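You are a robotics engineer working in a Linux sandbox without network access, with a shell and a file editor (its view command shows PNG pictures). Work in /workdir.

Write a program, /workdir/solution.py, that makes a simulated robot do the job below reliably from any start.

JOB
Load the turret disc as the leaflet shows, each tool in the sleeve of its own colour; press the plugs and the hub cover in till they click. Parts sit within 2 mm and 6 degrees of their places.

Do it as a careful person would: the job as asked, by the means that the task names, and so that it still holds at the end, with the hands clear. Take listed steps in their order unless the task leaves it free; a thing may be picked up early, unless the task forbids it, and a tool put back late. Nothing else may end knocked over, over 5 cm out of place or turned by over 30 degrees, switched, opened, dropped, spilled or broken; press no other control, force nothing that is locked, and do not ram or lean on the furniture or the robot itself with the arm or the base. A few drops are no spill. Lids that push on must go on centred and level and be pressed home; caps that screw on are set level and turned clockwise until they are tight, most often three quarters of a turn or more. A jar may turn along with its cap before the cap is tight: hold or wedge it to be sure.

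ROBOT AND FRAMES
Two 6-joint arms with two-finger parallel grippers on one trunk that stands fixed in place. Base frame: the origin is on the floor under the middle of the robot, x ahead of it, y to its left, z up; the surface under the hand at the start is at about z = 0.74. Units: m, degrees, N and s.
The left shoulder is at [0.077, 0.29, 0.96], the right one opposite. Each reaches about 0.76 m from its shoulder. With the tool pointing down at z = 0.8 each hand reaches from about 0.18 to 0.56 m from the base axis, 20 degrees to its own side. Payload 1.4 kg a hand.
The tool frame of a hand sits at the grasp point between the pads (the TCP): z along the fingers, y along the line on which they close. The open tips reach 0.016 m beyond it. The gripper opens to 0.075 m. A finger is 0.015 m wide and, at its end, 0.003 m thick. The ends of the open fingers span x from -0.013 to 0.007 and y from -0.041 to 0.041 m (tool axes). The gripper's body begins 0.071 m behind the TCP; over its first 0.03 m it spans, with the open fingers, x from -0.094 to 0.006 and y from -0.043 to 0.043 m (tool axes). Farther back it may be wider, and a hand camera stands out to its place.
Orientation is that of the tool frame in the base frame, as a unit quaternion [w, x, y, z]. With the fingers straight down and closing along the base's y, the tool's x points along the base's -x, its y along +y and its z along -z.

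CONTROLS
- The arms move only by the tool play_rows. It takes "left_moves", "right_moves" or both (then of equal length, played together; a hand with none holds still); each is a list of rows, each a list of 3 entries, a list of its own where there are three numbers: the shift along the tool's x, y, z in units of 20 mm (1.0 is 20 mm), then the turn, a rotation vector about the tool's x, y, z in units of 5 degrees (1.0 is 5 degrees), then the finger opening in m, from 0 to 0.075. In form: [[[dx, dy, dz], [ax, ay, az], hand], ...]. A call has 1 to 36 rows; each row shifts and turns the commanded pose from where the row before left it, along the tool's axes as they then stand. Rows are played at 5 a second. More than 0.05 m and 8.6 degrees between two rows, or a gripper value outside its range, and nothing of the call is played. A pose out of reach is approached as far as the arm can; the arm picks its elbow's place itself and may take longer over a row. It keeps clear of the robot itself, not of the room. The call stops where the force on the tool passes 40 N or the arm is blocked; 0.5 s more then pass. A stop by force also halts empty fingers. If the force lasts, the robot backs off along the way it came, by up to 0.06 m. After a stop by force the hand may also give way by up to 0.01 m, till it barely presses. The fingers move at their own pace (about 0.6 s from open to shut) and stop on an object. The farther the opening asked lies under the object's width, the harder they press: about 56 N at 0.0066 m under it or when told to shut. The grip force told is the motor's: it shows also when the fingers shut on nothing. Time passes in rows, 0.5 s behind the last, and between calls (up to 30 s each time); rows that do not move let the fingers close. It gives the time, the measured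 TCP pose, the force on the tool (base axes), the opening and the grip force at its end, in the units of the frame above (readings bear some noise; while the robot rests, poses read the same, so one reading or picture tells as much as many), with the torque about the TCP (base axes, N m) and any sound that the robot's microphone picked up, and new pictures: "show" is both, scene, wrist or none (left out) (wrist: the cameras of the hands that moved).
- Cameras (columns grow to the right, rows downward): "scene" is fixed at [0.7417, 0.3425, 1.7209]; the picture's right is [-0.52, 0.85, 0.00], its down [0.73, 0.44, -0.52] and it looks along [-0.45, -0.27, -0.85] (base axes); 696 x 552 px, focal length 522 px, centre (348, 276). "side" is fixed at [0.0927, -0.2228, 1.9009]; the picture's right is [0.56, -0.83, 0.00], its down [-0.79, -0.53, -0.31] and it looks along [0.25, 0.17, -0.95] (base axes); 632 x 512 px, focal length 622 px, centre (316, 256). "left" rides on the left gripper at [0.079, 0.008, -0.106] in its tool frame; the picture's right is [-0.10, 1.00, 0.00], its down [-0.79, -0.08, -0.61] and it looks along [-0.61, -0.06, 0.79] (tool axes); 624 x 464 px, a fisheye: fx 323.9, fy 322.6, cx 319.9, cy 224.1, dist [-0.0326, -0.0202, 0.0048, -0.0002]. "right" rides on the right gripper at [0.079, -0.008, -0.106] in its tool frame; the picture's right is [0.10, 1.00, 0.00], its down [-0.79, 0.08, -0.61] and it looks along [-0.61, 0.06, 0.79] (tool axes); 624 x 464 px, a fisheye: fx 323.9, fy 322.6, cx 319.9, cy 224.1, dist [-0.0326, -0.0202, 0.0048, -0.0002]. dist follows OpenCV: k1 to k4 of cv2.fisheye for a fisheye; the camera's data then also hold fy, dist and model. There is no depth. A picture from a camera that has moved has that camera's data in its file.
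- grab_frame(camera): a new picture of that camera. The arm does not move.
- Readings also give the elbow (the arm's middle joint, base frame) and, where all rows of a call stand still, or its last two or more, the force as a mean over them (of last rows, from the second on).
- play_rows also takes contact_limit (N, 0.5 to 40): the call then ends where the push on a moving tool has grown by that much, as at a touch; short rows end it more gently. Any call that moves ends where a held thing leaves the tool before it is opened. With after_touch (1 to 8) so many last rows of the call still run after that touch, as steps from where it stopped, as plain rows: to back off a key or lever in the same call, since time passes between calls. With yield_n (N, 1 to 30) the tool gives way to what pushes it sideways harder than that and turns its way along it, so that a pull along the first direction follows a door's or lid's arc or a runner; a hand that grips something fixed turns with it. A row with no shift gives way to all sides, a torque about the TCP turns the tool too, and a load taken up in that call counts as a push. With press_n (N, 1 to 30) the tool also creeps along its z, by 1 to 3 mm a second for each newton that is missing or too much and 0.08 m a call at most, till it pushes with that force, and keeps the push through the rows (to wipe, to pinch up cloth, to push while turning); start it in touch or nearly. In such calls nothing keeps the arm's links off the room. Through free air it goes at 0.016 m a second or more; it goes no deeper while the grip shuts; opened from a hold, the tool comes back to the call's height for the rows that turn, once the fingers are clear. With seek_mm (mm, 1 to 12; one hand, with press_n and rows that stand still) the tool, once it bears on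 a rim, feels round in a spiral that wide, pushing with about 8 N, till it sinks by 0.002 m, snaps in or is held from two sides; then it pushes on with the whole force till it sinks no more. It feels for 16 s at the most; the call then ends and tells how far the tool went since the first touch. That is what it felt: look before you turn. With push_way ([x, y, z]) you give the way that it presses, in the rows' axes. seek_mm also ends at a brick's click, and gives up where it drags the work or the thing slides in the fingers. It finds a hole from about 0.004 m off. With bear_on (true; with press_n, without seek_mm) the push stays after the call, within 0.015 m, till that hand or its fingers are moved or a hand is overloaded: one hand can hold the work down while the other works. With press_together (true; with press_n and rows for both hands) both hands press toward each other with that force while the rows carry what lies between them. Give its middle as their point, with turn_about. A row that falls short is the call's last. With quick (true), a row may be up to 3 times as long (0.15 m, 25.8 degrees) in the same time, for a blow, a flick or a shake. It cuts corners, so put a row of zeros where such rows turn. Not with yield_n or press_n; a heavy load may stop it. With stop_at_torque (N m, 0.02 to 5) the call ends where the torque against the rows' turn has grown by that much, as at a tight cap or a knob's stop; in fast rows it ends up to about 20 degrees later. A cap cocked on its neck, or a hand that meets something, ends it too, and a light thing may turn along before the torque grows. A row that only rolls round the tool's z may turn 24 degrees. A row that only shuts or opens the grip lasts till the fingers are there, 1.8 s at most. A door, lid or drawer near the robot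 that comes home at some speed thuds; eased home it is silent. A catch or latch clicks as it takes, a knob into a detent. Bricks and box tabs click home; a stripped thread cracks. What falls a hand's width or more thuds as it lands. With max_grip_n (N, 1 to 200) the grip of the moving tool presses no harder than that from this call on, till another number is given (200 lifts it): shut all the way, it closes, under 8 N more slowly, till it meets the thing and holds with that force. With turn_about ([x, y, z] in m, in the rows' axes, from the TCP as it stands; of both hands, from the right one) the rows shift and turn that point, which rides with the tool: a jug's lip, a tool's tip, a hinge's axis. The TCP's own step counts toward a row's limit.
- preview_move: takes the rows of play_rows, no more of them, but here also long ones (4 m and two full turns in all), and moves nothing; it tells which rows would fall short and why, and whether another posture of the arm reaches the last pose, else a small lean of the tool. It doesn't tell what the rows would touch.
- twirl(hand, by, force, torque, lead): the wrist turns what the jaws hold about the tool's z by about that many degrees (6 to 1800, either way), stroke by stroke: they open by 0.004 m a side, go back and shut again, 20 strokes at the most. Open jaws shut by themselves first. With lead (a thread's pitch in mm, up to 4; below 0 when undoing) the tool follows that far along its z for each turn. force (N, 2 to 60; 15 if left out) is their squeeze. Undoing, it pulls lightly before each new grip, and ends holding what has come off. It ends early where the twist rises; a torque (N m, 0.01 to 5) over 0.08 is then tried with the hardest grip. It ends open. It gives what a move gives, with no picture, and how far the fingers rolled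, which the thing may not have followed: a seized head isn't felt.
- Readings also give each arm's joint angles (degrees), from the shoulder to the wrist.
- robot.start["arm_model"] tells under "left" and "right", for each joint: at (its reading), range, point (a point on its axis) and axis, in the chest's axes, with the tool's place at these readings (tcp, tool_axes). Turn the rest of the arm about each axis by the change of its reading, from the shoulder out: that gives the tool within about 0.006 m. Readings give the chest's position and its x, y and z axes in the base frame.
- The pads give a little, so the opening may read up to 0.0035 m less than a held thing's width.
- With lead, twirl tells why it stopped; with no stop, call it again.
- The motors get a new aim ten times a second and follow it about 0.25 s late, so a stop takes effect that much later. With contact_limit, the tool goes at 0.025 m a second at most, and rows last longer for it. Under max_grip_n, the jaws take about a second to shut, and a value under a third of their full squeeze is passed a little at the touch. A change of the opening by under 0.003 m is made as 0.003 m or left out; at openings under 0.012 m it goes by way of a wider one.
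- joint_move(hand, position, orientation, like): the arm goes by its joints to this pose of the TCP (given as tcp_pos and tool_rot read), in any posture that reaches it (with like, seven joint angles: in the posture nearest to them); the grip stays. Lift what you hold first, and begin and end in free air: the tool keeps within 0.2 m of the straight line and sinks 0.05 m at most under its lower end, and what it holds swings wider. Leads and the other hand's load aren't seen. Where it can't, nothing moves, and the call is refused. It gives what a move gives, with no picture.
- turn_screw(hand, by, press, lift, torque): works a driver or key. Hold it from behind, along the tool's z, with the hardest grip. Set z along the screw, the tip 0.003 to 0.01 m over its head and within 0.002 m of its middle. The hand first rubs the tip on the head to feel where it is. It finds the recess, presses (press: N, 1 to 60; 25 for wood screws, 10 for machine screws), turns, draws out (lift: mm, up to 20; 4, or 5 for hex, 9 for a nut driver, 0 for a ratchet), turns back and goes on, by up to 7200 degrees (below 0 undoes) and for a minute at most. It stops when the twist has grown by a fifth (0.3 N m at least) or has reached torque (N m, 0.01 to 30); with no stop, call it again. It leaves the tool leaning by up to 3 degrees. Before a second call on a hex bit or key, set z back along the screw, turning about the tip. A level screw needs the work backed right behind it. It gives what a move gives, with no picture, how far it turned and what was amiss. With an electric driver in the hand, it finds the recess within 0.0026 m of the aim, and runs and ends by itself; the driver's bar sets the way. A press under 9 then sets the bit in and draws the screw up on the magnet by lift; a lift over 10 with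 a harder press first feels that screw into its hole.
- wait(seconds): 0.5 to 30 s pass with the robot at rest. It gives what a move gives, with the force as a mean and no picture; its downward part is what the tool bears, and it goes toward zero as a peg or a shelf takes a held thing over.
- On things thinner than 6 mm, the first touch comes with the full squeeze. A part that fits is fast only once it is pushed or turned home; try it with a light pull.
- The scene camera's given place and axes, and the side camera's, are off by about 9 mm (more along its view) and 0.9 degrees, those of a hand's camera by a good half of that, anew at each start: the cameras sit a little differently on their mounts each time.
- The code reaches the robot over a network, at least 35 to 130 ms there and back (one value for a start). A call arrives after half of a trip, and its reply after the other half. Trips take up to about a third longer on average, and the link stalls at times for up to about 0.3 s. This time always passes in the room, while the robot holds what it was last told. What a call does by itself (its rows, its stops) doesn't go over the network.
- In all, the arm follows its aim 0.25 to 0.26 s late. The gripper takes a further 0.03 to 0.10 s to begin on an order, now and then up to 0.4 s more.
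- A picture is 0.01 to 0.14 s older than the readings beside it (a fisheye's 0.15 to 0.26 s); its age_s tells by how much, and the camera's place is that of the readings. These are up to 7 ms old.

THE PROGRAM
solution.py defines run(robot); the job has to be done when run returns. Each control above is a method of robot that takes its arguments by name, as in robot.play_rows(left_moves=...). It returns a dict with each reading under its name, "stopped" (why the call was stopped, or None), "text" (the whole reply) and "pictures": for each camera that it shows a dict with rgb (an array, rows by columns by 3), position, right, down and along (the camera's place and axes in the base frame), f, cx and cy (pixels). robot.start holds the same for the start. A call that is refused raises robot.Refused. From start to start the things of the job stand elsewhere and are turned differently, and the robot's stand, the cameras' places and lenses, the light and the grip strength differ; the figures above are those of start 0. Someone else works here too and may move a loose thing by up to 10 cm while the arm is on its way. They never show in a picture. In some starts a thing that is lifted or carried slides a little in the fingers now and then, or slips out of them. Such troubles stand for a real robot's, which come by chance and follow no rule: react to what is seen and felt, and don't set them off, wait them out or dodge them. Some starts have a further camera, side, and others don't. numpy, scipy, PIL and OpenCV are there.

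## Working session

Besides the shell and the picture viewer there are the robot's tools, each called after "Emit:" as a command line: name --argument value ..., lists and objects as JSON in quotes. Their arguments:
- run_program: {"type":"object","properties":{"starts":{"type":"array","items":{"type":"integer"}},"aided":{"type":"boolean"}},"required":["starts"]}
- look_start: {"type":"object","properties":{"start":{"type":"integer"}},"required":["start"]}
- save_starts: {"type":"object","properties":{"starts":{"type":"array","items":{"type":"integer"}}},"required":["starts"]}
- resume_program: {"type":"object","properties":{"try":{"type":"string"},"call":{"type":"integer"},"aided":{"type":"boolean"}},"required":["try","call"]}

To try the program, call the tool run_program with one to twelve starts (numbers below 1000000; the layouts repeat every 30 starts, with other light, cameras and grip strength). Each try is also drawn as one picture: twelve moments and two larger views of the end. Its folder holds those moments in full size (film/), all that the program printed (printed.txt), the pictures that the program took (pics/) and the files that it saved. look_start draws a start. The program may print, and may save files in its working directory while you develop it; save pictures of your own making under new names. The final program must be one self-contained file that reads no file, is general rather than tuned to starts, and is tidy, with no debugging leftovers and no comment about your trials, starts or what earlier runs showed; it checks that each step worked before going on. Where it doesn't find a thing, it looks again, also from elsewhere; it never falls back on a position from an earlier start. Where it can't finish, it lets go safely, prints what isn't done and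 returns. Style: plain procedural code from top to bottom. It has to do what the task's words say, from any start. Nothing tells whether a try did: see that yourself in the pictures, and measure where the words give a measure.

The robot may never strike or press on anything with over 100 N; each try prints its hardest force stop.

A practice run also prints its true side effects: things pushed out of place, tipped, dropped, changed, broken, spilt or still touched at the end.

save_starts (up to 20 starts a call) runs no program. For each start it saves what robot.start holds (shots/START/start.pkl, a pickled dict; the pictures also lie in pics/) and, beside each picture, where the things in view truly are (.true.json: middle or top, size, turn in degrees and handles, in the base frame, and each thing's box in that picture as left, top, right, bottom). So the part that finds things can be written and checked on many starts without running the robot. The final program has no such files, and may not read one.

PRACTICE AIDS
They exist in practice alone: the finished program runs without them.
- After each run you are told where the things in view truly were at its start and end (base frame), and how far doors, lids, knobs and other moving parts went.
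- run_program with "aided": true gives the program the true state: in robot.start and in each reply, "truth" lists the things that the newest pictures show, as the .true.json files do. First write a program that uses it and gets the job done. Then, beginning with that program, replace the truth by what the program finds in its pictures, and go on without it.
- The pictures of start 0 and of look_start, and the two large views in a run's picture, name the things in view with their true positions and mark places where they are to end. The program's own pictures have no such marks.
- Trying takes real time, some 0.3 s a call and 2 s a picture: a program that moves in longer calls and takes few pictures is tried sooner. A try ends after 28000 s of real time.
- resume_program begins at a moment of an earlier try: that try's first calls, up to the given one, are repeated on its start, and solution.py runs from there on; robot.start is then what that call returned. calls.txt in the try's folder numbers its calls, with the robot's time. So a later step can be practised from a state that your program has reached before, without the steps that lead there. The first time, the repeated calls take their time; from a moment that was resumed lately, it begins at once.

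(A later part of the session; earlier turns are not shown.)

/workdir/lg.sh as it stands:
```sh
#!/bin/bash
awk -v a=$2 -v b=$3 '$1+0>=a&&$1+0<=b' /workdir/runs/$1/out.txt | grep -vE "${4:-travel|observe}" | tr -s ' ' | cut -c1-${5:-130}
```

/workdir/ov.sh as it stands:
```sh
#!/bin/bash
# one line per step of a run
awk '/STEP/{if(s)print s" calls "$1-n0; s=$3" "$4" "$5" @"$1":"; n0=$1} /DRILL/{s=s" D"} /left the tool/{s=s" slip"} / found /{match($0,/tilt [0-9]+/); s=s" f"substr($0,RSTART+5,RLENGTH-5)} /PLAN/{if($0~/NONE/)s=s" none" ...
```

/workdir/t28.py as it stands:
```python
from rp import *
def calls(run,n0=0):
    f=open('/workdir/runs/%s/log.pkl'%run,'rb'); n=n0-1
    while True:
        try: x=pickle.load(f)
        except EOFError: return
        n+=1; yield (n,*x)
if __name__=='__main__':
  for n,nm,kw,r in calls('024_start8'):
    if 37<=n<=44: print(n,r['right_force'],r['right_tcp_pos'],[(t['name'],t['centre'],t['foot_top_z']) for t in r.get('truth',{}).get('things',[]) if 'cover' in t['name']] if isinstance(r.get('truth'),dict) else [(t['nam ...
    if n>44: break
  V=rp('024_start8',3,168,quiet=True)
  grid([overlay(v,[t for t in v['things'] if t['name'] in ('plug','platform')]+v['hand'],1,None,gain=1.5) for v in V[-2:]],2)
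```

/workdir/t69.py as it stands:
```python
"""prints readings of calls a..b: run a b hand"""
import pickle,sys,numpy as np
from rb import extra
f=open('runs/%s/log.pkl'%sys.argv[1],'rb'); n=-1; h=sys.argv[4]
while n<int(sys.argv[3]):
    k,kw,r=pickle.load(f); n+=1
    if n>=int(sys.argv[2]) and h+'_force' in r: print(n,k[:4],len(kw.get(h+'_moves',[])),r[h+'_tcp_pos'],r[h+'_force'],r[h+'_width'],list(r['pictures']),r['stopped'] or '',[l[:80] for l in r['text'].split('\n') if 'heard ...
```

Emit:
run_program --starts '[120,121,122,123,124,125,126,127,128,129]'

```text
start 120: the program ran to its end; ended at 1180 s after 648 calls; force stops 9, the hardest at 53 N; side effects: none; picture: runs/034_start120/film.png
truly, at the start (base frame, m): tool holder middle [0.206, 0.378, 0.775], turned 22.0 degrees; red reducing sleeve middle [0.309, -0.335, 0.758], turned 128.0 degrees; spotting drill middle [0.44, -0.458, 0.786], turned -90.0 degrees; tool holder middle [0.303, 0.087, 0.775], turned -164.0 degrees; blue reducing sleeve middle [0.501, -0.256, 0.758], turned -49.0 degrees; twist drill middle [0.44, -0.296, 0.798], turned -90.0 degrees; tool holder middle [0.222, 0.148, 0.775], turned 26.0 degrees; green reducing sleeve middle [0.443, -0.5, 0.758], turned -2.0 degrees; reamer middle [0.44, -0.404, 0.794], turned -90.0 degrees; tool holder middle [0.239, 0.28, 0.775], turned -114.0 degrees; white reducing sleeve middle [0.214, -0.251, 0.758], turned -145.0 degrees; countersink middle [0.529, -0.085, 0.782], turned -177.0 degrees; tool holder middle [0.525, 0.227, 0.775], turned 104.0 degrees; orange reducing sleeve middle [0.322, -0.452, 0.758], turned 24.0 degrees; bar stop middle [0.416, -0.183, 0.778], turned 165.0 degrees; blanking plug middle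 [0.208, -0.139, 0.753], turned 153.0 degrees
truly, at the end (base frame, m): tool holder middle [0.295, -0.05, 0.799], turned 180.0 degrees; red reducing sleeve middle [0.295, -0.05, 0.826], turned -173.0 degrees; spotting drill middle [0.295, -0.05, 0.849], turned -15.0 degrees; tool holder middle [0.32, -0.11, 0.799], turned -135.0 degrees; blue reducing sleeve middle [0.32, -0.11, 0.826], turned -20.0 degrees; twist drill middle [0.32, -0.11, 0.86], turned -60.0 degrees; tool holder middle [0.465, -0.05, 0.799], turned 0.0 degrees; green reducing sleeve middle [0.44, -0.11, 0.826], turned 103.0 degrees; reamer middle [0.44, -0.11, 0.856], turned -45.0 degrees; tool holder middle [0.38, 0.035, 0.799], turned 90.0 degrees; white reducing sleeve middle [0.465, -0.05, 0.826], turned -33.0 degrees; countersink middle [0.465, -0.05, 0.848], turned -164.0 degrees; tool holder middle [0.44, -0.11, 0.799], turned -45.0 degrees; orange reducing sleeve middle [0.38, 0.035, 0.826], turned 103.0 degrees; bar stop middle [0.38, 0.035, 0.844], turned 120.0 degrees; blanking plug middle [0.38, -0.135, 0.802], turned 153.0 degrees

start 121: the program ran to its end; ended at 944 s after 548 calls; force stops 0; side effects: none; picture: runs/034_start121/film.png
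truly, at the start (base frame, m): tool holder middle [0.261, 0.221, 0.775], turned 17.0 degrees; red reducing sleeve middle [0.359, -0.254, 0.758], turned 81.0 degrees; spotting drill middle [0.49, -0.358, 0.786], turned -90.0 degrees; tool holder middle [0.248, 0.14, 0.775], turned 77.0 degrees; blue reducing sleeve middle [0.559, -0.352, 0.758], turned 109.0 degrees; twist drill middle [0.49, -0.196, 0.798], turned -90.0 degrees; tool holder middle [0.431, 0.51, 0.775], turned -86.0 degrees; green reducing sleeve middle [0.325, 0.165, 0.758], turned -165.0 degrees; reamer middle [0.49, -0.304, 0.794], turned -90.0 degrees; tool holder middle [0.66, 0.362, 0.775], turned -8.0 degrees; white reducing sleeve middle [0.585, 0.002, 0.758], turned 133.0 degrees; countersink middle [0.521, 0.153, 0.782], turned 103.0 degrees; tool holder middle [0.576, 0.242, 0.775], turned 24.0 degrees; orange reducing sleeve middle [0.381, -0.314, 0.758], turned 94.0 degrees; bar stop middle [0.385, -0.483, 0.778], turned 77.0 degrees; blanking plug middle [0.345, 0.466, 0.753], turned -125.0 degrees
truly, at the end (base frame, m): tool holder middle [0.43, 0.135, 0.799], turned 91.0 degrees; red reducing sleeve middle [0.345, 0.05, 0.826], turned 111.0 degrees; spotting drill middle [0.345, 0.05, 0.849], turned -30.0 degrees; tool holder middle [0.49, -0.01, 0.799], turned -46.0 degrees; blue reducing sleeve middle [0.37, -0.01, 0.826], turned 169.0 degrees; twist drill middle [0.37, -0.01, 0.86], turned -60.0 degrees; tool holder middle [0.37, -0.01, 0.799], turned -135.0 degrees; green reducing sleeve middle [0.49, -0.01, 0.826], turned -165.0 degrees; reamer middle [0.49, -0.01, 0.856], turned -60.0 degrees; tool holder middle [0.345, 0.05, 0.799], turned 180.0 degrees; white reducing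 sleeve middle [0.515, 0.05, 0.826], turned 118.0 degrees; countersink middle [0.515, 0.05, 0.848], turned 28.0 degrees; tool holder middle [0.515, 0.05, 0.799], turned 0.0 degrees; orange reducing sleeve middle [0.43, 0.135, 0.826], turned 138.0 degrees; bar stop middle [0.43, 0.135, 0.844], turned 154.0 degrees; blanking plug middle [0.49, 0.11, 0.802], turned 177.0 degrees

start 122: the program ran to its end; ended at 922 s after 522 calls; force stops 0; side effects: none; picture: runs/034_start122/film.png
truly, at the start (base frame, m): tool holder middle [0.266, 0.206, 0.775], turned 137.0 degrees; red reducing sleeve middle [0.323, -0.292, 0.758], turned -100.0 degrees; spotting drill middle [0.49, -0.458, 0.786], turned -90.0 degrees; tool holder middle [0.526, 0.385, 0.775], turned 64.0 degrees; blue reducing sleeve middle [0.258, -0.284, 0.758], turned 35.0 degrees; twist drill middle [0.49, -0.296, 0.798], turned -90.0 degrees; tool holder middle [0.505, 0.12, 0.781], turned 176.0 degrees; green reducing sleeve middle [0.373, -0.219, 0.758], turned 10.0 degrees; reamer middle [0.49, -0.404, 0.794], turned -90.0 degrees; tool holder middle [0.347, 0.217, 0.775], turned -19.0 degrees; white reducing sleeve middle [0.416, -0.542, 0.758], turned 113.0 degrees; countersink middle [0.544, -0.119, 0.782], turned -149.0 degrees; tool holder middle [0.349, 0.131, 0.775], turned -119.0 degrees; orange reducing sleeve middle [0.568, -0.4, 0.758], turned -159.0 degrees; bar stop middle [0.567, -0.312, 0.778], turned -114.0 degrees; blanking plug middle [0.261, 0.318, 0.753], turned 0.0 degrees
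truly, at the end (base frame, m): tool holder middle [0.345, -0.05, 0.799], turned 180.0 degrees; red reducing sleeve middle [0.345, -0.05, 0.826], turned -56.0 degrees; spotting drill middle [0.345, -0.05, 0.849], turned -29.0 degrees; tool holder middle [0.43, 0.035, 0.799], turned 90.0 degrees; blue reducing sleeve middle [0.37, -0.11, 0.826], turned 64.0 degrees; twist drill middle [0.37, -0.11, 0.86], turned -59.0 degrees; tool holder middle [0.37, -0.11, 0.799], turned -135.0 degrees; green reducing sleeve middle [0.49, -0.11, 0.826], turned 24.0 degrees; reamer middle [0.49, -0.11, 0.856], turned -45.0 degrees; tool holder middle [0.49, -0.11, 0.799], turned -45.0 degrees; white reducing sleeve middle [0.515, -0.05, 0.826], turned 166.0 degrees; countersink middle [0.515, -0.05, 0.848], turned -74.0 degrees; tool holder middle [0.515, -0.05, 0.799], turned 0.0 degrees; orange reducing sleeve middle [0.43, 0.035, 0.826], turned -99.0 degrees; bar stop middle [0.43, 0.034, 0.844], turned -69.0 degrees; blanking plug middle [0.43, -0.135, 0.802], turned 15.0 degrees

start 123: the program ran to its end; ended at 942 s after 520 calls; force stops 0; side effects: none; picture: runs/034_start123/film.png
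truly, at the start (base frame, m): tool holder middle [0.55, 0.428, 0.775], turned -134.0 degrees; red reducing sleeve middle [0.48, -0.404, 0.77], turned 168.0 degrees; spotting drill middle [0.54, -0.458, 0.786], turned -90.0 degrees; tool holder middle [0.394, 0.135, 0.775], turned -57.0 degrees; blue reducing sleeve middle [0.318, -0.178, 0.758], turned 26.0 degrees; twist drill middle [0.54, -0.296, 0.798], turned -90.0 degrees; tool holder middle [0.684, 0.208, 0.775], turned -60.0 degrees; green reducing sleeve middle [0.601, -0.298, 0.758], turned -32.0 degrees; reamer middle [0.54, -0.404, 0.794], turned -90.0 degrees; tool holder middle [0.461, 0.408, 0.775], turned 51.0 degrees; white reducing sleeve middle [0.301, -0.337, 0.758], turned -165.0 degrees; countersink middle [0.645, -0.016, 0.782], turned 66.0 degrees; tool holder middle [0.386, 0.394, 0.775], turned 110.0 degrees; orange reducing sleeve middle [0.607, -0.138, 0.758], turned 49.0 degrees; bar stop middle [0.379, -0.373, 0.778], turned 11.0 degrees; blanking plug middle [0.313, 0.332, 0.753], turned 9.0 degrees
truly, at the end (base frame, m): tool holder middle [0.42, -0.11, 0.799], turned -135.0 degrees; red reducing sleeve middle [0.395, -0.05, 0.826], turned -163.0 degrees; spotting drill middle [0.395, -0.05, 0.849], turned -44.0 degrees; tool holder middle [0.565, -0.05, 0.799], turned 0.0 degrees; blue reducing sleeve middle [0.42, -0.11, 0.826], turned 28.0 degrees; twist drill middle [0.42, -0.11, 0.86], turned -60.0 degrees; tool holder middle [0.395, -0.05, 0.799], turned 180.0 degrees; green reducing sleeve middle [0.54, -0.11, 0.826], turned -30.0 degrees; reamer middle [0.54, -0.11, 0.856], turned -60.0 degrees; tool holder middle [0.54, -0.11, 0.799], turned -45.0 degrees; white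 reducing sleeve middle [0.565, -0.05, 0.826], turned -87.0 degrees; countersink middle [0.565, -0.05, 0.848], turned 82.0 degrees; tool holder middle [0.48, 0.035, 0.799], turned 90.0 degrees; orange reducing sleeve middle [0.48, 0.035, 0.826], turned 20.0 degrees; bar stop middle [0.48, 0.035, 0.844], turned 72.0 degrees; blanking plug middle [0.42, 0.01, 0.802], turned -35.0 degrees

start 124: the program ran to its end; ended at 1206 s after 667 calls; force stops 0; side effects: none; picture: runs/034_start124/film.png
truly, at the start (base frame, m): tool holder middle [0.388, 0.396, 0.775], turned 51.0 degrees; red reducing sleeve middle [0.328, -0.376, 0.758], turned -95.0 degrees; spotting drill middle [0.547, -0.443, 0.786], turned -89.0 degrees; tool holder middle [0.634, 0.227, 0.775], turned 19.0 degrees; blue reducing sleeve middle [0.306, -0.257, 0.758], turned -110.0 degrees; twist drill middle [0.544, -0.281, 0.798], turned -89.0 degrees; tool holder middle [0.369, 0.054, 0.775], turned 76.0 degrees; green reducing sleeve middle [0.639, -0.287, 0.758], turned 155.0 degrees; reamer middle [0.546, -0.389, 0.794], turned -89.0 degrees; tool holder middle [0.36, 0.278, 0.775], turned 2.0 degrees; white reducing sleeve middle [0.564, -0.53, 0.758], turned -32.0 degrees; countersink middle [0.43, -0.372, 0.782], turned 158.0 degrees; tool holder middle [0.33, 0.192, 0.775], turned -102.0 degrees; orange reducing sleeve middle [0.425, -0.223, 0.758], turned -48.0 degrees; bar stop middle [0.402, -0.425, 0.778], turned 107.0 degrees; blanking plug middle [0.621, 0.132, 0.753], turned 149.0 degrees
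truly, at the end (base frame, m): tool holder middle [0.565, -0.05, 0.799], turned 0.0 degrees; red reducing sleeve middle [0.395, -0.05, 0.826], turned -35.0 degrees; spotting drill middle [0.395, -0.05, 0.849], turned -30.0 degrees; tool holder middle [0.395, -0.05, 0.799], turned 180.0 degrees; blue reducing sleeve middle [0.42, -0.11, 0.826], turned -95.0 degrees; twist drill middle [0.42, -0.11, 0.86], turned -60.0 degrees; tool holder middle [0.48, 0.035, 0.799], turned 90.0 degrees; green reducing sleeve middle [0.54, -0.11, 0.826], turned -162.0 degrees; reamer middle [0.54, -0.11, 0.856], turned -45.0 degrees; tool holder middle [0.54, -0.11, 0.799], turned -45.0 degrees; white reducing sleeve middle [0.565, -0.05, 0.826], turned 12.0 degrees; countersink middle [0.565, -0.05, 0.848], turned -138.0 degrees; tool holder middle [0.42, -0.11, 0.799], turned -136.0 degrees; orange reducing sleeve middle [0.48, 0.035, 0.826], turned -17.0 degrees; bar stop middle [0.479, 0.035, 0.844], turned 168.0 degrees; blanking plug middle [0.48, -0.135, 0.802], turned 106.0 degrees

start 125: the program ran to its end; ended at 1577 s after 504 calls; force stops 0; side effects: td sleeve5 on the floor; picture: runs/034_start125/film.png
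truly, at the start (base frame, m): tool holder middle [0.319, 0.076, 0.775], turned -175.0 degrees; red reducing sleeve middle [0.57, -0.5, 0.758], turned 39.0 degrees; spotting drill middle [0.487, -0.486, 0.786], turned -90.0 degrees; tool holder middle [0.651, 0.155, 0.775], turned -113.0 degrees; blue reducing sleeve middle [0.278, -0.246, 0.758], turned 119.0 degrees; twist drill middle [0.486, -0.324, 0.798], turned -90.0 degrees; tool holder middle [0.363, 0.377, 0.775], turned 32.0 degrees; green reducing sleeve middle [0.554, -0.281, 0.758], turned -178.0 degrees; reamer middle [0.487, -0.432, 0.794], turned -90.0 degrees; tool holder middle [0.549, 0.037, 0.775], turned 138.0 degrees; white reducing sleeve middle [0.248, -0.323, 0.758], turned -168.0 degrees; countersink middle [0.57, -0.576, 0.782], turned -27.0 degrees; tool holder middle [0.572, 0.341, 0.775], turned -83.0 degrees; orange reducing sleeve middle [0.582, -0.186, 0.758], turned 28.0 degrees; bar stop middle [0.244, -0.076, 0.778], turned 133.0 degrees; blanking plug middle [0.303, -0.002, 0.753], turned -178.0 degrees
truly, at the end (base frame, m): tool holder middle [0.515, -0.1, 0.799], turned 0.0 degrees; red reducing sleeve middle [0.57, -0.5, 0.758], turned 39.0 degrees; spotting drill middle [0.487, -0.486, 0.786], turned -90.0 degrees; tool holder middle [0.345, -0.1, 0.799], turned 180.0 degrees; blue reducing sleeve middle [0.278, -0.246, 0.758], turned 119.0 degrees; twist drill middle [0.486, -0.324, 0.798], turned -90.0 degrees; tool holder middle [0.49, -0.16, 0.799], turned -46.0 degrees; green reducing sleeve middle [0.554, -0.281, 0.758], turned -178.0 degrees; reamer middle [0.487, -0.432, 0.794], turned -90.0 degrees; tool holder middle [0.43, -0.015, 0.799], turned 90.0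 degrees; white reducing sleeve middle [0.21, -0.299, 0.015], turned 125.0 degrees; countersink middle [0.57, -0.576, 0.782], turned -27.0 degrees; tool holder middle [0.37, -0.16, 0.799], turned -135.0 degrees; orange reducing sleeve middle [0.582, -0.186, 0.758], turned 28.0 degrees; bar stop middle [0.244, -0.076, 0.778], turned 133.0 degrees; blanking plug middle [0.43, -0.185, 0.802], turned 167.0 degrees

start 126: the program ran to its end; ended at 958 s after 527 calls; force stops 0; side effects: none; picture: runs/034_start126/film.png
truly, at the start (base frame, m): tool holder middle [0.441, 0.581, 0.775], turned 169.0 degrees; red reducing sleeve middle [0.288, -0.275, 0.758], turned 27.0 degrees; spotting drill middle [0.44, -0.308, 0.786], turned -90.0 degrees; tool holder middle [0.457, 0.397, 0.781], turned -179.0 degrees; blue reducing sleeve middle [0.332, -0.091, 0.758], turned -35.0 degrees; twist drill middle [0.44, -0.146, 0.798], turned -90.0 degrees; tool holder middle [0.231, 0.25, 0.775], turned 128.0 degrees; green reducing sleeve middle [0.317, -0.183, 0.758], turned -69.0 degrees; reamer middle [0.44, -0.254, 0.794], turned -90.0 degrees; tool holder middle [0.23, 0.509, 0.775], turned 139.0 degrees; white reducing sleeve middle [0.255, -0.048, 0.758], turned -68.0 degrees; countersink middle [0.266, -0.111, 0.782], turned -28.0 degrees; tool holder middle [0.272, 0.591, 0.775], turned -35.0 degrees; orange reducing sleeve middle [0.238, 0.009, 0.758], turned 94.0 degrees; bar stop middle [0.505, -0.283, 0.778], turned 114.0 degrees; blanking plug middle [0.189, 0.161, 0.753], turned 179.0 degrees
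truly, at the end (base frame, m): tool holder middle [0.44, 0.04, 0.799], turned -45.0 degrees; red reducing sleeve middle [0.295, 0.1, 0.826], turned 60.0 degrees; spotting drill middle [0.295, 0.1, 0.849], turned -30.0 degrees; tool holder middle [0.295, 0.1, 0.799], turned 180.0 degrees; blue reducing sleeve middle [0.32, 0.04, 0.826], turned -61.0 degrees; twist drill middle [0.32, 0.04, 0.86], turned -60.0 degrees; tool holder middle [0.38, 0.185, 0.799], turned 91.0 degrees; green reducing sleeve middle [0.44, 0.04, 0.826], turned -52.0 degrees; reamer middle [0.44, 0.04, 0.856], turned -46.0 degrees; tool holder middle [0.465, 0.1, 0.799], turned 0.0 degrees; white reducing sleeve middle [0.465, 0.1, 0.826], turned -20.0 degrees; countersink middle [0.465, 0.1, 0.848], turned 6.0 degrees; tool holder middle [0.32, 0.04, 0.799], turned -135.0 degrees; orange reducing sleeve middle [0.38, 0.185, 0.826], turned 173.0 degrees; bar stop middle [0.38, 0.185, 0.844], turned -137.0 degrees; blanking plug middle [0.32, 0.16, 0.802], turned 153.0 degrees

start 127: the program ran to its end; ended at 980 s after 543 calls; force stops 0; side effects: none; picture: runs/034_start127/film.png
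truly, at the start (base frame, m): tool holder middle [0.595, 0.166, 0.775], turned 146.0 degrees; red reducing sleeve middle [0.588, -0.497, 0.758], turned -136.0 degrees; spotting drill middle [0.49, -0.508, 0.786], turned -90.0 degrees; tool holder middle [0.288, 0.328, 0.775], turned -27.0 degrees; blue reducing sleeve middle [0.402, -0.582, 0.755], turned -174.0 degrees; twist drill middle [0.49, -0.346, 0.798], turned -90.0 degrees; tool holder middle [0.458, 0.115, 0.781], turned 174.0 degrees; green reducing sleeve middle [0.321, -0.439, 0.758], turned -19.0 degrees; reamer middle [0.49, -0.454, 0.794], turned -90.0 degrees; tool holder middle [0.319, 0.008, 0.775], turned -102.0 degrees; white reducing sleeve middle [0.582, -0.176, 0.758], turned 157.0 degrees; countersink middle [0.624, -0.35, 0.782], turned -150.0 degrees; tool holder middle [0.608, 0.28, 0.775], turned 160.0 degrees; orange reducing sleeve middle [0.505, -0.599, 0.758], turned 142.0 degrees; bar stop middle [0.374, -0.418, 0.778], turned -86.0 degrees; blanking plug middle [0.54, 0.016, 0.753], turned 61.0 degrees
truly, at the end (base frame, m): tool holder middle [0.345, -0.1, 0.799], turned -180.0 degrees; red reducing sleeve middle [0.345, -0.1, 0.826], turned -102.0 degrees; spotting drill middle [0.345, -0.1, 0.849], turned -31.0 degrees; tool holder middle [0.49, -0.16, 0.799], turned -45.0 degrees; blue reducing sleeve middle [0.37, -0.16, 0.826], turned -29.0 degrees; twist drill middle [0.37, -0.16, 0.86], turned -60.0 degrees; tool holder middle [0.37, -0.16, 0.799], turned -134.0 degrees; green reducing sleeve middle [0.49, -0.16, 0.826], turned -18.0 degrees; reamer middle [0.49, -0.16, 0.856], turned -60.0 degrees; tool holder middle [0.515, -0.1, 0.799], turned -1.0 degrees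; white reducing sleeve middle [0.515, -0.1, 0.826], turned -169.0 degrees; countersink middle [0.515, -0.1, 0.848], turned -121.0 degrees; tool holder middle [0.43, -0.015, 0.799], turned 90.0 degrees; orange reducing sleeve middle [0.43, -0.015, 0.826], turned -145.0 degrees; bar stop middle [0.43, -0.015, 0.844], turned -26.0 degrees; blanking plug middle [0.43, -0.185, 0.802], turned -13.0 degrees

start 128: the program ran to its end; ended at 933 s after 549 calls; force stops 1, the hardest at 42 N; side effects: none; picture: runs/034_start128/film.png
truly, at the start (base frame, m): tool holder middle [0.521, 0.237, 0.775], turned 143.0 degrees; red reducing sleeve middle [0.477, -0.263, 0.758], turned -72.0 degrees; spotting drill middle [0.428, -0.341, 0.786], turned -91.0 degrees; tool holder middle [0.456, 0.469, 0.775], turned 166.0 degrees; blue reducing sleeve middle [0.286, -0.357, 0.758], turned 29.0 degrees; twist drill middle [0.429, -0.179, 0.798], turned -91.0 degrees; tool holder middle [0.42, 0.221, 0.781], turned -168.0 degrees; green reducing sleeve middle [0.202, -0.101, 0.758], turned -51.0 degrees; reamer middle [0.428, -0.287, 0.794], turned -91.0 degrees; tool holder middle [0.282, 0.473, 0.775], turned 109.0 degrees; white reducing sleeve middle [0.52, -0.182, 0.758], turned -117.0 degrees; countersink middle [0.491, 0.158, 0.782], turned 84.0 degrees; tool holder middle [0.588, 0.318, 0.775], turned 21.0 degrees; orange reducing sleeve middle [0.495, -0.111, 0.758], turned 112.0 degrees; bar stop middle [0.203, -0.011, 0.778], turned -96.0 degrees; blanking plug middle [0.187, 0.06, 0.753], turned -2.0 degrees
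truly, at the end (base frame, m): tool holder middle [0.38, 0.135, 0.799], turned 90.0 degrees; red reducing sleeve middle [0.295, 0.05, 0.826], turned -28.0 degrees; spotting drill middle [0.295, 0.05, 0.849], turned -16.0 degrees; tool holder middle [0.44, -0.01, 0.799], turned -45.0 degrees; blue reducing sleeve middle [0.32, -0.01, 0.826], turned 88.0 degrees; twist drill middle [0.32, -0.01, 0.86], turned -60.0 degrees; tool holder middle [0.32, -0.01, 0.799], turned -135.0 degrees; green reducing sleeve middle [0.44, -0.01, 0.826], turned 55.0 degrees; reamer middle [0.44, -0.01, 0.856], turned -59.0 degrees; tool holder middle [0.465, 0.05, 0.799], turned 0.0 degrees; white reducing sleeve middle [0.465, 0.05, 0.826], turned -87.0 degrees; countersink middle [0.465, 0.05, 0.848], turned 54.0 degrees; tool holder middle [0.295, 0.05, 0.799], turned -180.0 degrees; orange reducing sleeve middle [0.38, 0.135, 0.826], turned 143.0 degrees; bar stop middle [0.38, 0.135, 0.844], turned -171.0 degrees; blanking plug middle [0.32, 0.11, 0.802], turned -33.0 degrees

start 129: the program ran to its end; ended at 985 s after 526 calls; force stops 0; side effects: none; picture: runs/034_start129/film.png
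truly, at the start (base frame, m): tool holder middle [0.312, 0.351, 0.775], turned -90.0 degrees; red reducing sleeve middle [0.361, -0.173, 0.758], turned -145.0 degrees; spotting drill middle [0.527, -0.449, 0.786], turned -88.0 degrees; tool holder middle [0.571, 0.223, 0.775], turned 57.0 degrees; blue reducing sleeve middle [0.268, -0.106, 0.758], turned -150.0 degrees; twist drill middle [0.521, -0.287, 0.798], turned -88.0 degrees; tool holder middle [0.593, 0.328, 0.775], turned 179.0 degrees; green reducing sleeve middle [0.584, 0.027, 0.758], turned -125.0 degrees; reamer middle [0.525, -0.395, 0.794], turned -88.0 degrees; tool holder middle [0.608, 0.399, 0.775], turned -33.0 degrees; white reducing sleeve middle [0.56, -0.494, 0.758], turned -85.0 degrees; countersink middle [0.243, -0.205, 0.782], turned 155.0 degrees; tool holder middle [0.446, 0.467, 0.775], turned 168.0 degrees; orange reducing sleeve middle [0.421, -0.481, 0.758], turned -148.0 degrees; bar stop middle [0.581, -0.08, 0.778], turned 150.0 degrees; blanking plug middle [0.344, 0.223, 0.753], turned 179.0 degrees
truly, at the end (base frame, m): tool holder middle [0.37, -0.06, 0.799], turned -136.0 degrees; red reducing sleeve middle [0.345, 0.0, 0.826], turned -131.0 degrees; spotting drill middle [0.345, 0.0, 0.849], turned -30.0 degrees; tool holder middle [0.515, 0.0, 0.799], turned 0.0 degrees; blue reducing sleeve middle [0.37, -0.06, 0.826], turned -135.0 degrees; twist drill middle [0.37, -0.06, 0.86], turned -45.0 degrees; tool holder middle [0.43, 0.085, 0.799], turned 90.0 degrees; green reducing sleeve middle [0.49, -0.06, 0.826], turned -168.0 degrees; reamer middle [0.49, -0.059, 0.856], turned -45.0 degrees; tool holder middle [0.345, 0.0, 0.799], turned 179.0 degrees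; white reducing sleeve middle [0.515, 0.0, 0.826], turned -29.0 degrees; countersink middle [0.515, 0.0, 0.848], turned -85.0 degrees; tool holder middle [0.49, -0.06, 0.799], turned -45.0 degrees; orange reducing sleeve middle [0.43, 0.085, 0.826], turned -102.0 degrees; bar stop middle [0.43, 0.085, 0.844], turned 165.0 degrees; blanking plug middle [0.49, 0.06, 0.802], turned 164.0 degrees
```

```bash
cd /workdir; sort -k3 -n v/mon.txt | grep Mem | tail -2; sed -n 60,68p v/mon.txt; for s in 120 121 122 123 124 125 126 127 128 129; do echo "== $s $(grep -m1 platform runs/034_start$s/out.txt) $(grep -E 'loaded|Not done' runs/034_start$s/out.txt | cut -c1-40)"; ./ov.sh 034_start$s; done
```

```text
== 120   22 platform (3.7 -1.2) 0.58 The turret disc is loaded.
3 plug 7 @103: P P none shove STOP STOP STOP STOP STOP STOP STOP STOP STOP f0 c f0 c c f0 P calls 108
 648 END sim 1180 real 1122 cpu 123
== 121   22 platform (-4.8 4.2) 0.43 The turret disc is loaded.
 548 END sim 944 real 920 cpu 59
== 122   22 platform (-14.7 1.3) 0.43 The turret disc is loaded.
 522 END sim 922 real 876 cpu 61
== 123   22 platform (-4.4 0.9) 0.48 The turret disc is loaded.
 520 END sim 942 real 944 cpu 83
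== 124   22 platform (-15.2 4.5) 0.50 The turret disc is loaded.
8 holder 0 @287: S S P calls 55
10 green sleeve @370: P P slip c f180 S f82 c f82 S P calls 116
 667 END sim 1206 real 1062 cpu 98
== 125   22 platform (-1.3 1.7) 0.49 Not done: white sleeve, green sleeve, bl
4 holder 4 @114: P slip f0 P calls 47
7 holder 6 @233: P slip f0 P calls 49
9 white sleeve @307: P slip ? c ? c c c c c c none c ? ? c c c c c c none c ? ? c c c c c c none calls 196
 503 END sim 1577 real 1420 cpu 366
== 126   22 platform (-0.1 -1.0) 0.68 The turret disc is loaded.
10 green sleeve @272: P f0 P calls 35
 527 END sim 958 real 921 cpu 72
== 127   22 platform (-2.1 2.3) 0.46 The turret disc is loaded.
 f82 calls 22
 543 END sim 980 real 982 cpu 75
== 128   22 platform (1.1 0.5) 0.57 The turret disc is loaded.
1 plug 5 @45: P STOP calls 35
 549 END sim 933 real 939 cpu 79
== 129   22 platform (20.8 2.1) 0.56 The turret disc is loaded.
 526 END sim 985 real 965 cpu 90
```

```bash
cd /workdir && ./lg.sh 034_start120 103 212 'observe|travel|grip ' 210 | cut -c1-230 | head -70; echo; ./lg.sh 034_start128 45 80 'observe|travel' 200; echo;  ./lg.sh 034_start125 307 325 'xx' 200
```

```text
 103 seated? (0.2 0.1 -0.4) [-0.1 0.1 0.0] 0.85 0.87
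 103 STEP 3 plug 7 sim 216 real 317 cpu 42
 105 PLAN plug 7 right c11.3 lean2 j456 -61,0,-39>-35,1,-5 gap8 at (213.0 -64.9 740.1)
 107 confirm plug (1.0 0.3 -0.0) 0.89 0.83 seen 0.84
 108 confirm plug HIDDEN
 110 down (1.6 1.2 -0.2)
 112 shut (1.1 4.4 -0.2) width 27.9
 117 in the way [] left c19.6 lean2 j456 -47,0,73>-36,-1,-1 gap8 at (214.0 -64.6 740.1)
 117 PLAN plug 7 left c19.6 lean2 j456 -47,0,73>-36,-1,-1 gap8 at (214.0 -64.6 740.1)
 118 confirm plug (-1.5 5.0 -0.0) 0.88 0.85 seen 0.79
 119 confirm plug HIDDEN
 120 down (-0.1 -1.7 1.6)
 123 shut (-0.6 -0.3 -1.0) width 27.5
 124 in the way [] 
 124 PLAN plug 7 NONE
 128 SHOVE right c37.5 way-75 lean14 j3-6 11,-42,12,26 tip(-9.3 34.8 1.5) at (212.5 -59.6 754.0)
 129 confirm plug (-0.3 -0.2 -0.0) 0.81 0.84 seen 0.89
 130 confirm plug (0.1 0.1 -0.0) 0.84 0.81 seen 0.85
 134 down (2.7 1.6 3.5)
 137 shoved (6.6 -32.7 -1.3)
 138 shoved (7.9 -28.6 -0.6)
 138 LOST plug
 139 ! stopped in row 6 (right hand): the force on the tool passed its limit at 49 N (the readings are from after the stop) (hand on the robot's body); the commanded pose is now the measured one stops so far: 1
 141 ! stopped in row 5 (right hand): the force on the tool passed its limit at 48 N (the readings are from after the stop) (hand on the robot's body); the commanded pose is now the measured one stops so far: 2
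 143 ! stopped in row 5 (right hand): the force on the tool passed its limit at 42 N (the readings are from after the stop) (hand on the robot's body); the commanded pose is now the measured one stops so far: 3
 146 ! stopped in row 6 (right hand): the force on the tool passed its limit at 43 N (the readings are from after the stop) (hand on the robot's body); the commanded pose is now the measured one stops so far: 5
 148 ! stopped in row 5 (right hand): the force on the tool passed its limit at 53 N (the readings are from after the stop) (hand on the robot's body); the commanded pose is now the measured one stops so far: 6
 150 ! stopped in row 5 (right hand): the force on the tool passed its limit at 46 N (the readings are from after the stop) (hand on the robot's body); the commanded pose is now the measured one stops so far: 7
 153 ! stopped in row 6 (right hand): the force on the tool passed its limit at 44 N (the readings are from after the stop) (hand on the robot's body); the commanded pose is now the measured one stops so far: 9
 155 ! stopped in row 5 (right hand): the force on the tool passed its limit at 44 N (the readings are from after the stop) (hand on the robot's body); the commanded pose is now the measured one stops so far: 1
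 157 ! stopped in row 6 (right hand): the force on the tool passed its limit at 44 N (the readings are from after the stop) (hand on the robot's body); the commanded pose is now the measured one stops so far: 1
 160 ! None left hand out of reach, approached as far as the arm can: row 3 (row 3: the arm would meet the other arm; short by 0.014 m and 2.0 degrees) | stops so far: 12, the hardest at 53 N
 163 ! None left hand out of reach, approached as far as the arm can: row 1 (row 1: the arm would meet the other arm; short by 0.01 m and 1.0 degrees) | stops so far: 12, the hardest at 53 N
 167 confirm white sleeve (0.4 -0.4 -0.0) 0.17 0.31 seen 1.94
 167 LOST white sleeve
 167 found plug (218.5 -84.5 740.0) tilt 0 rating 0.95 share 0.59 
 167 closely (218.5 -84.5 753.5) plug
 169 ! stopped in row 2 (right hand): the arm was blocked (hand on the robot's body); the commanded pose is now the measured one stops so far: 13, the hardest at 53 N | stopped in row 2 (right hand): the arm wa
 176 found plug (218.5 -84.6 740.1) tilt 0 rating 1.51 share 0.78 
 176 closely (387.0 -256.4 770.2) 
 179 closely (227.3 -164.3 758.0) 
 184 found white sleeve (218.6 -255.2 739.9) tilt 0 rating 0.94 share 0.65 
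 184 missing []
 186 not allowed left c4.8 lean-10 j456 -18,0,-10>-28,-9,49 gap8 at (218.5 -84.6 740.1)
 187 not allowed right c7.8 lean-16 j456 -79,17,-112>-26,-11,56 gap8 at (218.5 -84.6 740.1)
 188 not allowed left c8.7 lean-4 j456 -30,-1,-10>-27,-2,11 gap8 at (218.5 -84.6 740.1)
 189 not allowed right c9.1 lean-22 j456 -84,23,-109>-31,-18,67 gap8 at (218.5 -84.6 740.1)
 190 not allowed right c9.3 lean2 j456 -62,2,3>-35,1,-5 gap4 at (218.5 -84.6 740.1)
 192 PLAN plug 7 left c10.8 lean-10 j456 -18,-3,2>-28,-9,49 gap4 at (218.5 -84.6 740.1)
 193 confirm plug (-0.1 -0.4 -0.0) 0.89 0.84 seen 0.88
 194 confirm plug (0.2 -0.2 -0.0) 0.88 0.81 seen 0.81
 196 down (-0.7 0.2 1.3)
 198 shut (-0.7 0.1 1.3) width 20.7
 198 way out (-3.5 -3.5 2.0)
 207 dip (0.2 -0.5 3.6) (-1.4 -1.6 -0.2)
 208 ! None heard: snap | stops so far: 13, the hardest at 53 N
 208 push (0.2 0.6 -11.2)
 211 seated? (0.2 0.5 0.5) [-0.0 0.1 -0.0] 0.82 0.88
 211 STEP 4 holder 4 sim 459 real 520 cpu 89

 45 seated? (0.1 -0.1 -0.5) [-0.0 0.2 0.0] 0.76 0.55
 45 STEP 1 plug 5 sim 121 real 249 cpu 44
 49 PLAN plug 5 left c0.3 lean2 j456 -66,-1,6>-30,-1,8 gap8 at (228.1 163.9 740.1)
 50 confirm plug (0.5 -0.4 -0.0) 0.89 0.82 seen 0.87
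 51 confirm plug (-0.3 0.2 -0.0) 0.88 0.80 seen 0.78
 53 down (-0.2 -0.6 3.2)
 55 shut (-0.6 1.3 -1.0) width 20.6
 58 grip (0.3 -0.0 0.1) [0.1 4.5 -0.0] 1.05 
 60 grip (0.3 0.2 -0.1) [-0.0 3.7 0.0] 1.08 
 63 dip (0.4 -0.3 4.4) (2.0 -1.1 -0.3)
 64 push (1.7 -0.7 -0.7)
 65 grip (0.4 0.1 -0.1) [-0.1 3.6 0.0] 1.08 
 65 seen (2.0 -1.4 0.4)
 70 dip (0.9 -0.6 6.6) (-0.0 -0.3 -1.6)
 71 push (-0.8 0.4 -10.4)
 72 press 14 (-0.3 0.8 0.8) False
 73 press 22 (-0.6 1.2 0.2) False
 74 press 30 (-2.7 2.7 -1.9) False
 75 press 38 (-4.5 3.4 -6.7) False
 76 ! stopped in row 3 (left hand): the force on the tool passed its limit at 42 N (the readings are from after the stop); the commanded pose is now the measured one heard: snap | stops so far: 1, the
 77 press 46 (-0.7 0.1 1.4) True
 80 seated? (0.6 -0.3 -1.0) [0.5 0.5 -0.0] 0.81 0.89
 80 STEP 2 plug 2 sim 179 real 302 cpu 46

 307 observe (0.3 -0.2 0.5) [-0.2 -0.0 -0.0] 0.73 641
 307 seated? (-0.0 0.1 0.4) [-0.3 -0.1 -0.5] 0.72 0.68
 307 STEP 9 white sleeve 4 sim 618 real 666 cpu 73
 307 travel left 2 0 1 6
 311 PLAN white sleeve 4 right c1.2 lean14 j456 -69,-12,-66>-33,-1,-7 gap8 at (249.5 -324.1 740.1)
 311 travel right 1 0 1 6
 312 observe (-1.7 -0.9 -1.9) [0.2 -0.2 -0.0] 0.72 450
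 312 confirm white sleeve (0.3 -0.1 -0.0) 0.61 0.78 seen 1.71
 313 observe (0.7 -0.4 1.1) [0.1 -0.1 0.2] 0.70 292
 313 confirm white sleeve (-0.0 -0.1 -0.0) 0.58 0.71 seen 1.81
 315 down (1.5 -0.9 1.5)
 319 shut (1.1 0.1 -0.1) width 31.1
 320 travel right 8 0 1 6
 321 ! stopped in row 8 (right hand): the held thing left the tool; the commanded pose is now the measured one stopped in row 8 (right hand): the held thing left the tool; the commanded pose is now th
 323 LOST white sleeve
 323 travel right 1 0 1 6
 324 observe (-0.7 -0.1 -2.0) [0.1 -0.1 -0.1] 0.75 792
 324 travel right 1 0 1 6
 325 observe (1.3 -1.1 -0.9) [0.2 0.2 0.1] 0.75 472
 325 travel right 1 0 1 6
```

View /workdir/runs/034_start120/film.png

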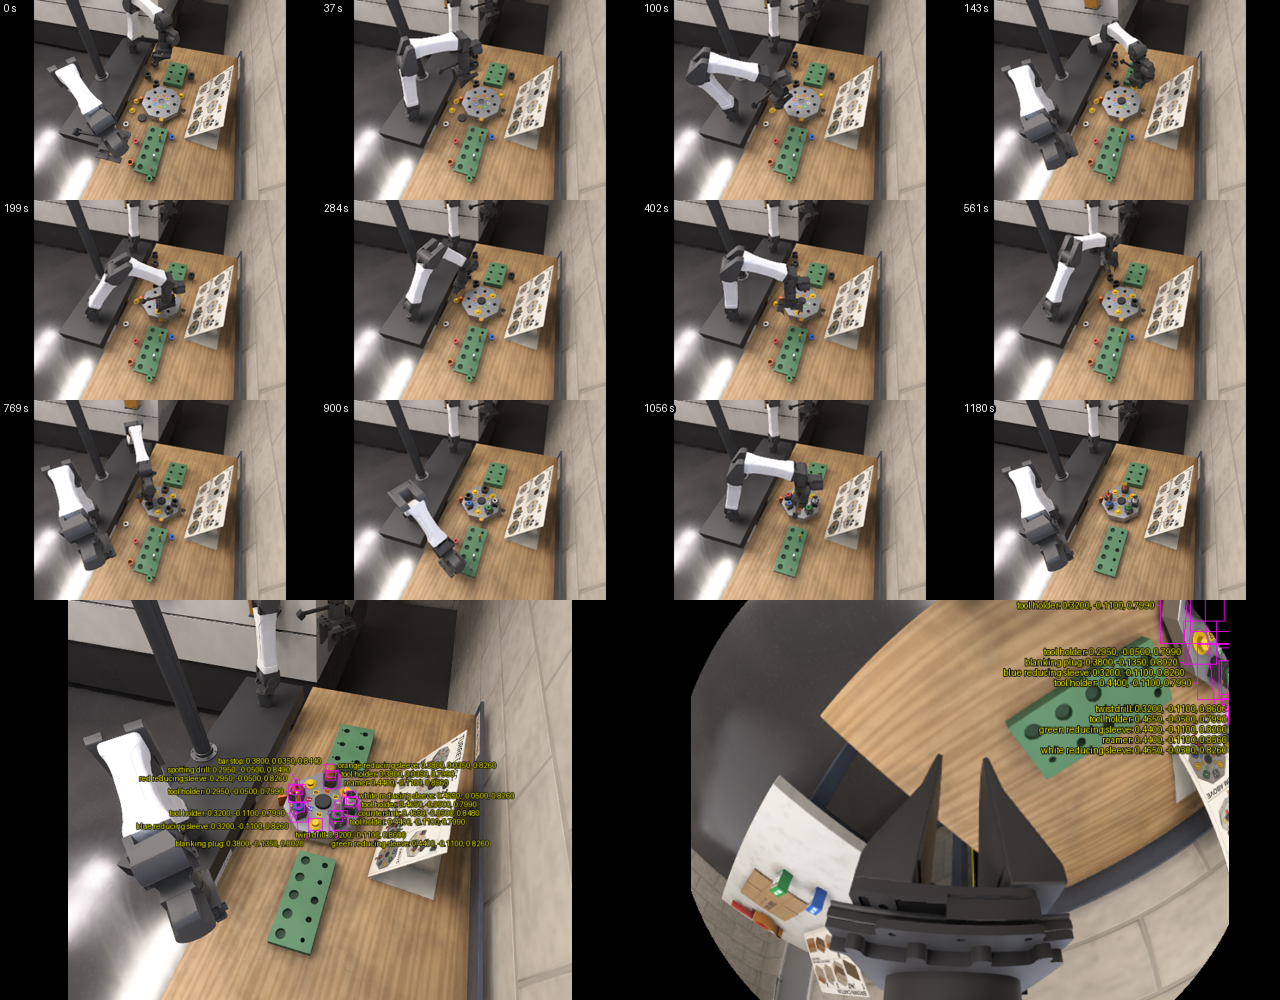

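```bash
cd /workdir && export OMP_NUM_THREADS=1 OPENBLAS_NUM_THREADS=1 && cat pv.py pc.py; python t69.py 034_start120 106 124 right | head -9;  python t69.py 034_start120 117 124 left; python t69.py 034_start120 137 143 right | cut -c1-120; python pv.py 034_start120:107,108,118,119,129,130
```

```text
"""python pv.py run n... : the pictures of these calls"""
from t28 import *
def pics(run,ns,n0=0):
    out=[]
    for n,nm,kw,r in calls(run,n0):
        if n in ns:
            for c,p in r['pictures'].items(): out.append(label(np.clip(cv2.imdecode(p['png'],cv2.IMREAD_COLOR)[::-1,::-1]*1.3,0,255).astype(np.uint8),'%s %d %s'%(run,n,c)))
        if n>=max(ns): break
    return out
if __name__=='__main__':
    ims=[]
    for a in sys.argv[1:]: run,ns=a.split(':'); ims+=pics(run,list(map(int,ns.split(','))))
    grid(ims,2)
"""python pc.py run:n,n ... : centre crops of the pictures of these calls"""
from pv import *
ims=[]
for a in sys.argv[1:]:
    run,ns=a.split(':'); ns=list(map(int,ns.split(',')))
    for n,im in zip(ns,pics(run,ns)): ims.append(label(im[90:350,130:490].copy(),'%s %d'%(run[-7:],n)))
grid(ims,3)
106 play 4 [0.3759, -0.1371, 0.8808] [-5.2, -2.6, -0.8] 0.0374 []  []
107 play 10 [0.2067, -0.0669, 0.89] [0.9, -0.2, 0.3] 0.0374 ['right']  []
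108 play 11 [0.2047, -0.0616, 0.7952] [1.1, 0.2, 1.5] 0.0374 ['right']  []
109 play 3 [0.2057, -0.0636, 0.7916] [-0.8, 0.3, 0.5] 0.0374 []  []
110 play 4 [0.2086, -0.0622, 0.7738] [-0.6, -0.3, 1.5] 0.0374 []  []
111 play 3 [0.2077, -0.0629, 0.7734] [-3.7, -1.6, 0.9] 0.0376 []  []
112 play 1 [0.2073, -0.0587, 0.7738] [-1.6, -0.4, 0.8] 0.0279 []  []
113 play 1 [0.2061, -0.0614, 0.7737] [-0.2, 1.0, 1.0] 0.0378 []  []
114 play 7 [0.205, -0.0637, 0.8692] [0.4, 0.5, -2.4] 0.0378 []  []
118 play 21 [0.2128, -0.0554, 0.8953] [0.6, 0.9, 0.1] 0.0378 ['left']  []
119 play 11 [0.2053, -0.0533, 0.7945] [-0.6, 2.1, 0.1] 0.0378 ['left']  []
120 play 4 [0.2073, -0.0549, 0.7783] [0.7, 0.5, 0.1] 0.0378 []  []
121 play 3 [0.2055, -0.0523, 0.7763] [0.0, -0.1, 0.0] 0.0378 []  []
122 play 3 [0.2064, -0.0538, 0.7758] [-1.3, 0.8, 0.3] 0.0378 []  []
123 play 1 [0.2062, -0.0538, 0.7758] [0.3, 0.2, 1.2] 0.0275 []  []
124 play 1 [0.2064, -0.0537, 0.7758] [-0.5, 0.9, 0.1] 0.0385 []  []
137 play 10 [0.2051, -0.0588, 0.7721] [3.8, 3.8, -2.3] 0.0 []  []
138 play 4 [0.2054, -0.0541, 0.7728] [-0.1, -0.7, 0.8] 0.0 []  []
139 play 7 [0.1905, -0.0535, 0.7982] [1.0, 1.2, -1.1] 0.0587 [] stopped in row 6 (right hand): the force on the tool pas
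140 join 0 [0.1901, -0.0535, 0.7981] [-0.2, 0.2, 0.6] 0.0587 []  []
141 play 9 [0.1896, -0.0533, 0.7985] [1.3, 0.0, -0.9] 0.0587 [] stopped in row 5 (right hand): the force on the tool pas
142 join 0 [0.1895, -0.0534, 0.7984] [1.4, 1.0, -0.3] 0.0587 []  []
143 play 13 [0.1917, -0.0527, 0.8033] [5.7, 6.3, 0.5] 0.0596 ['right'] stopped in row 5 (right hand): the force on the t
```

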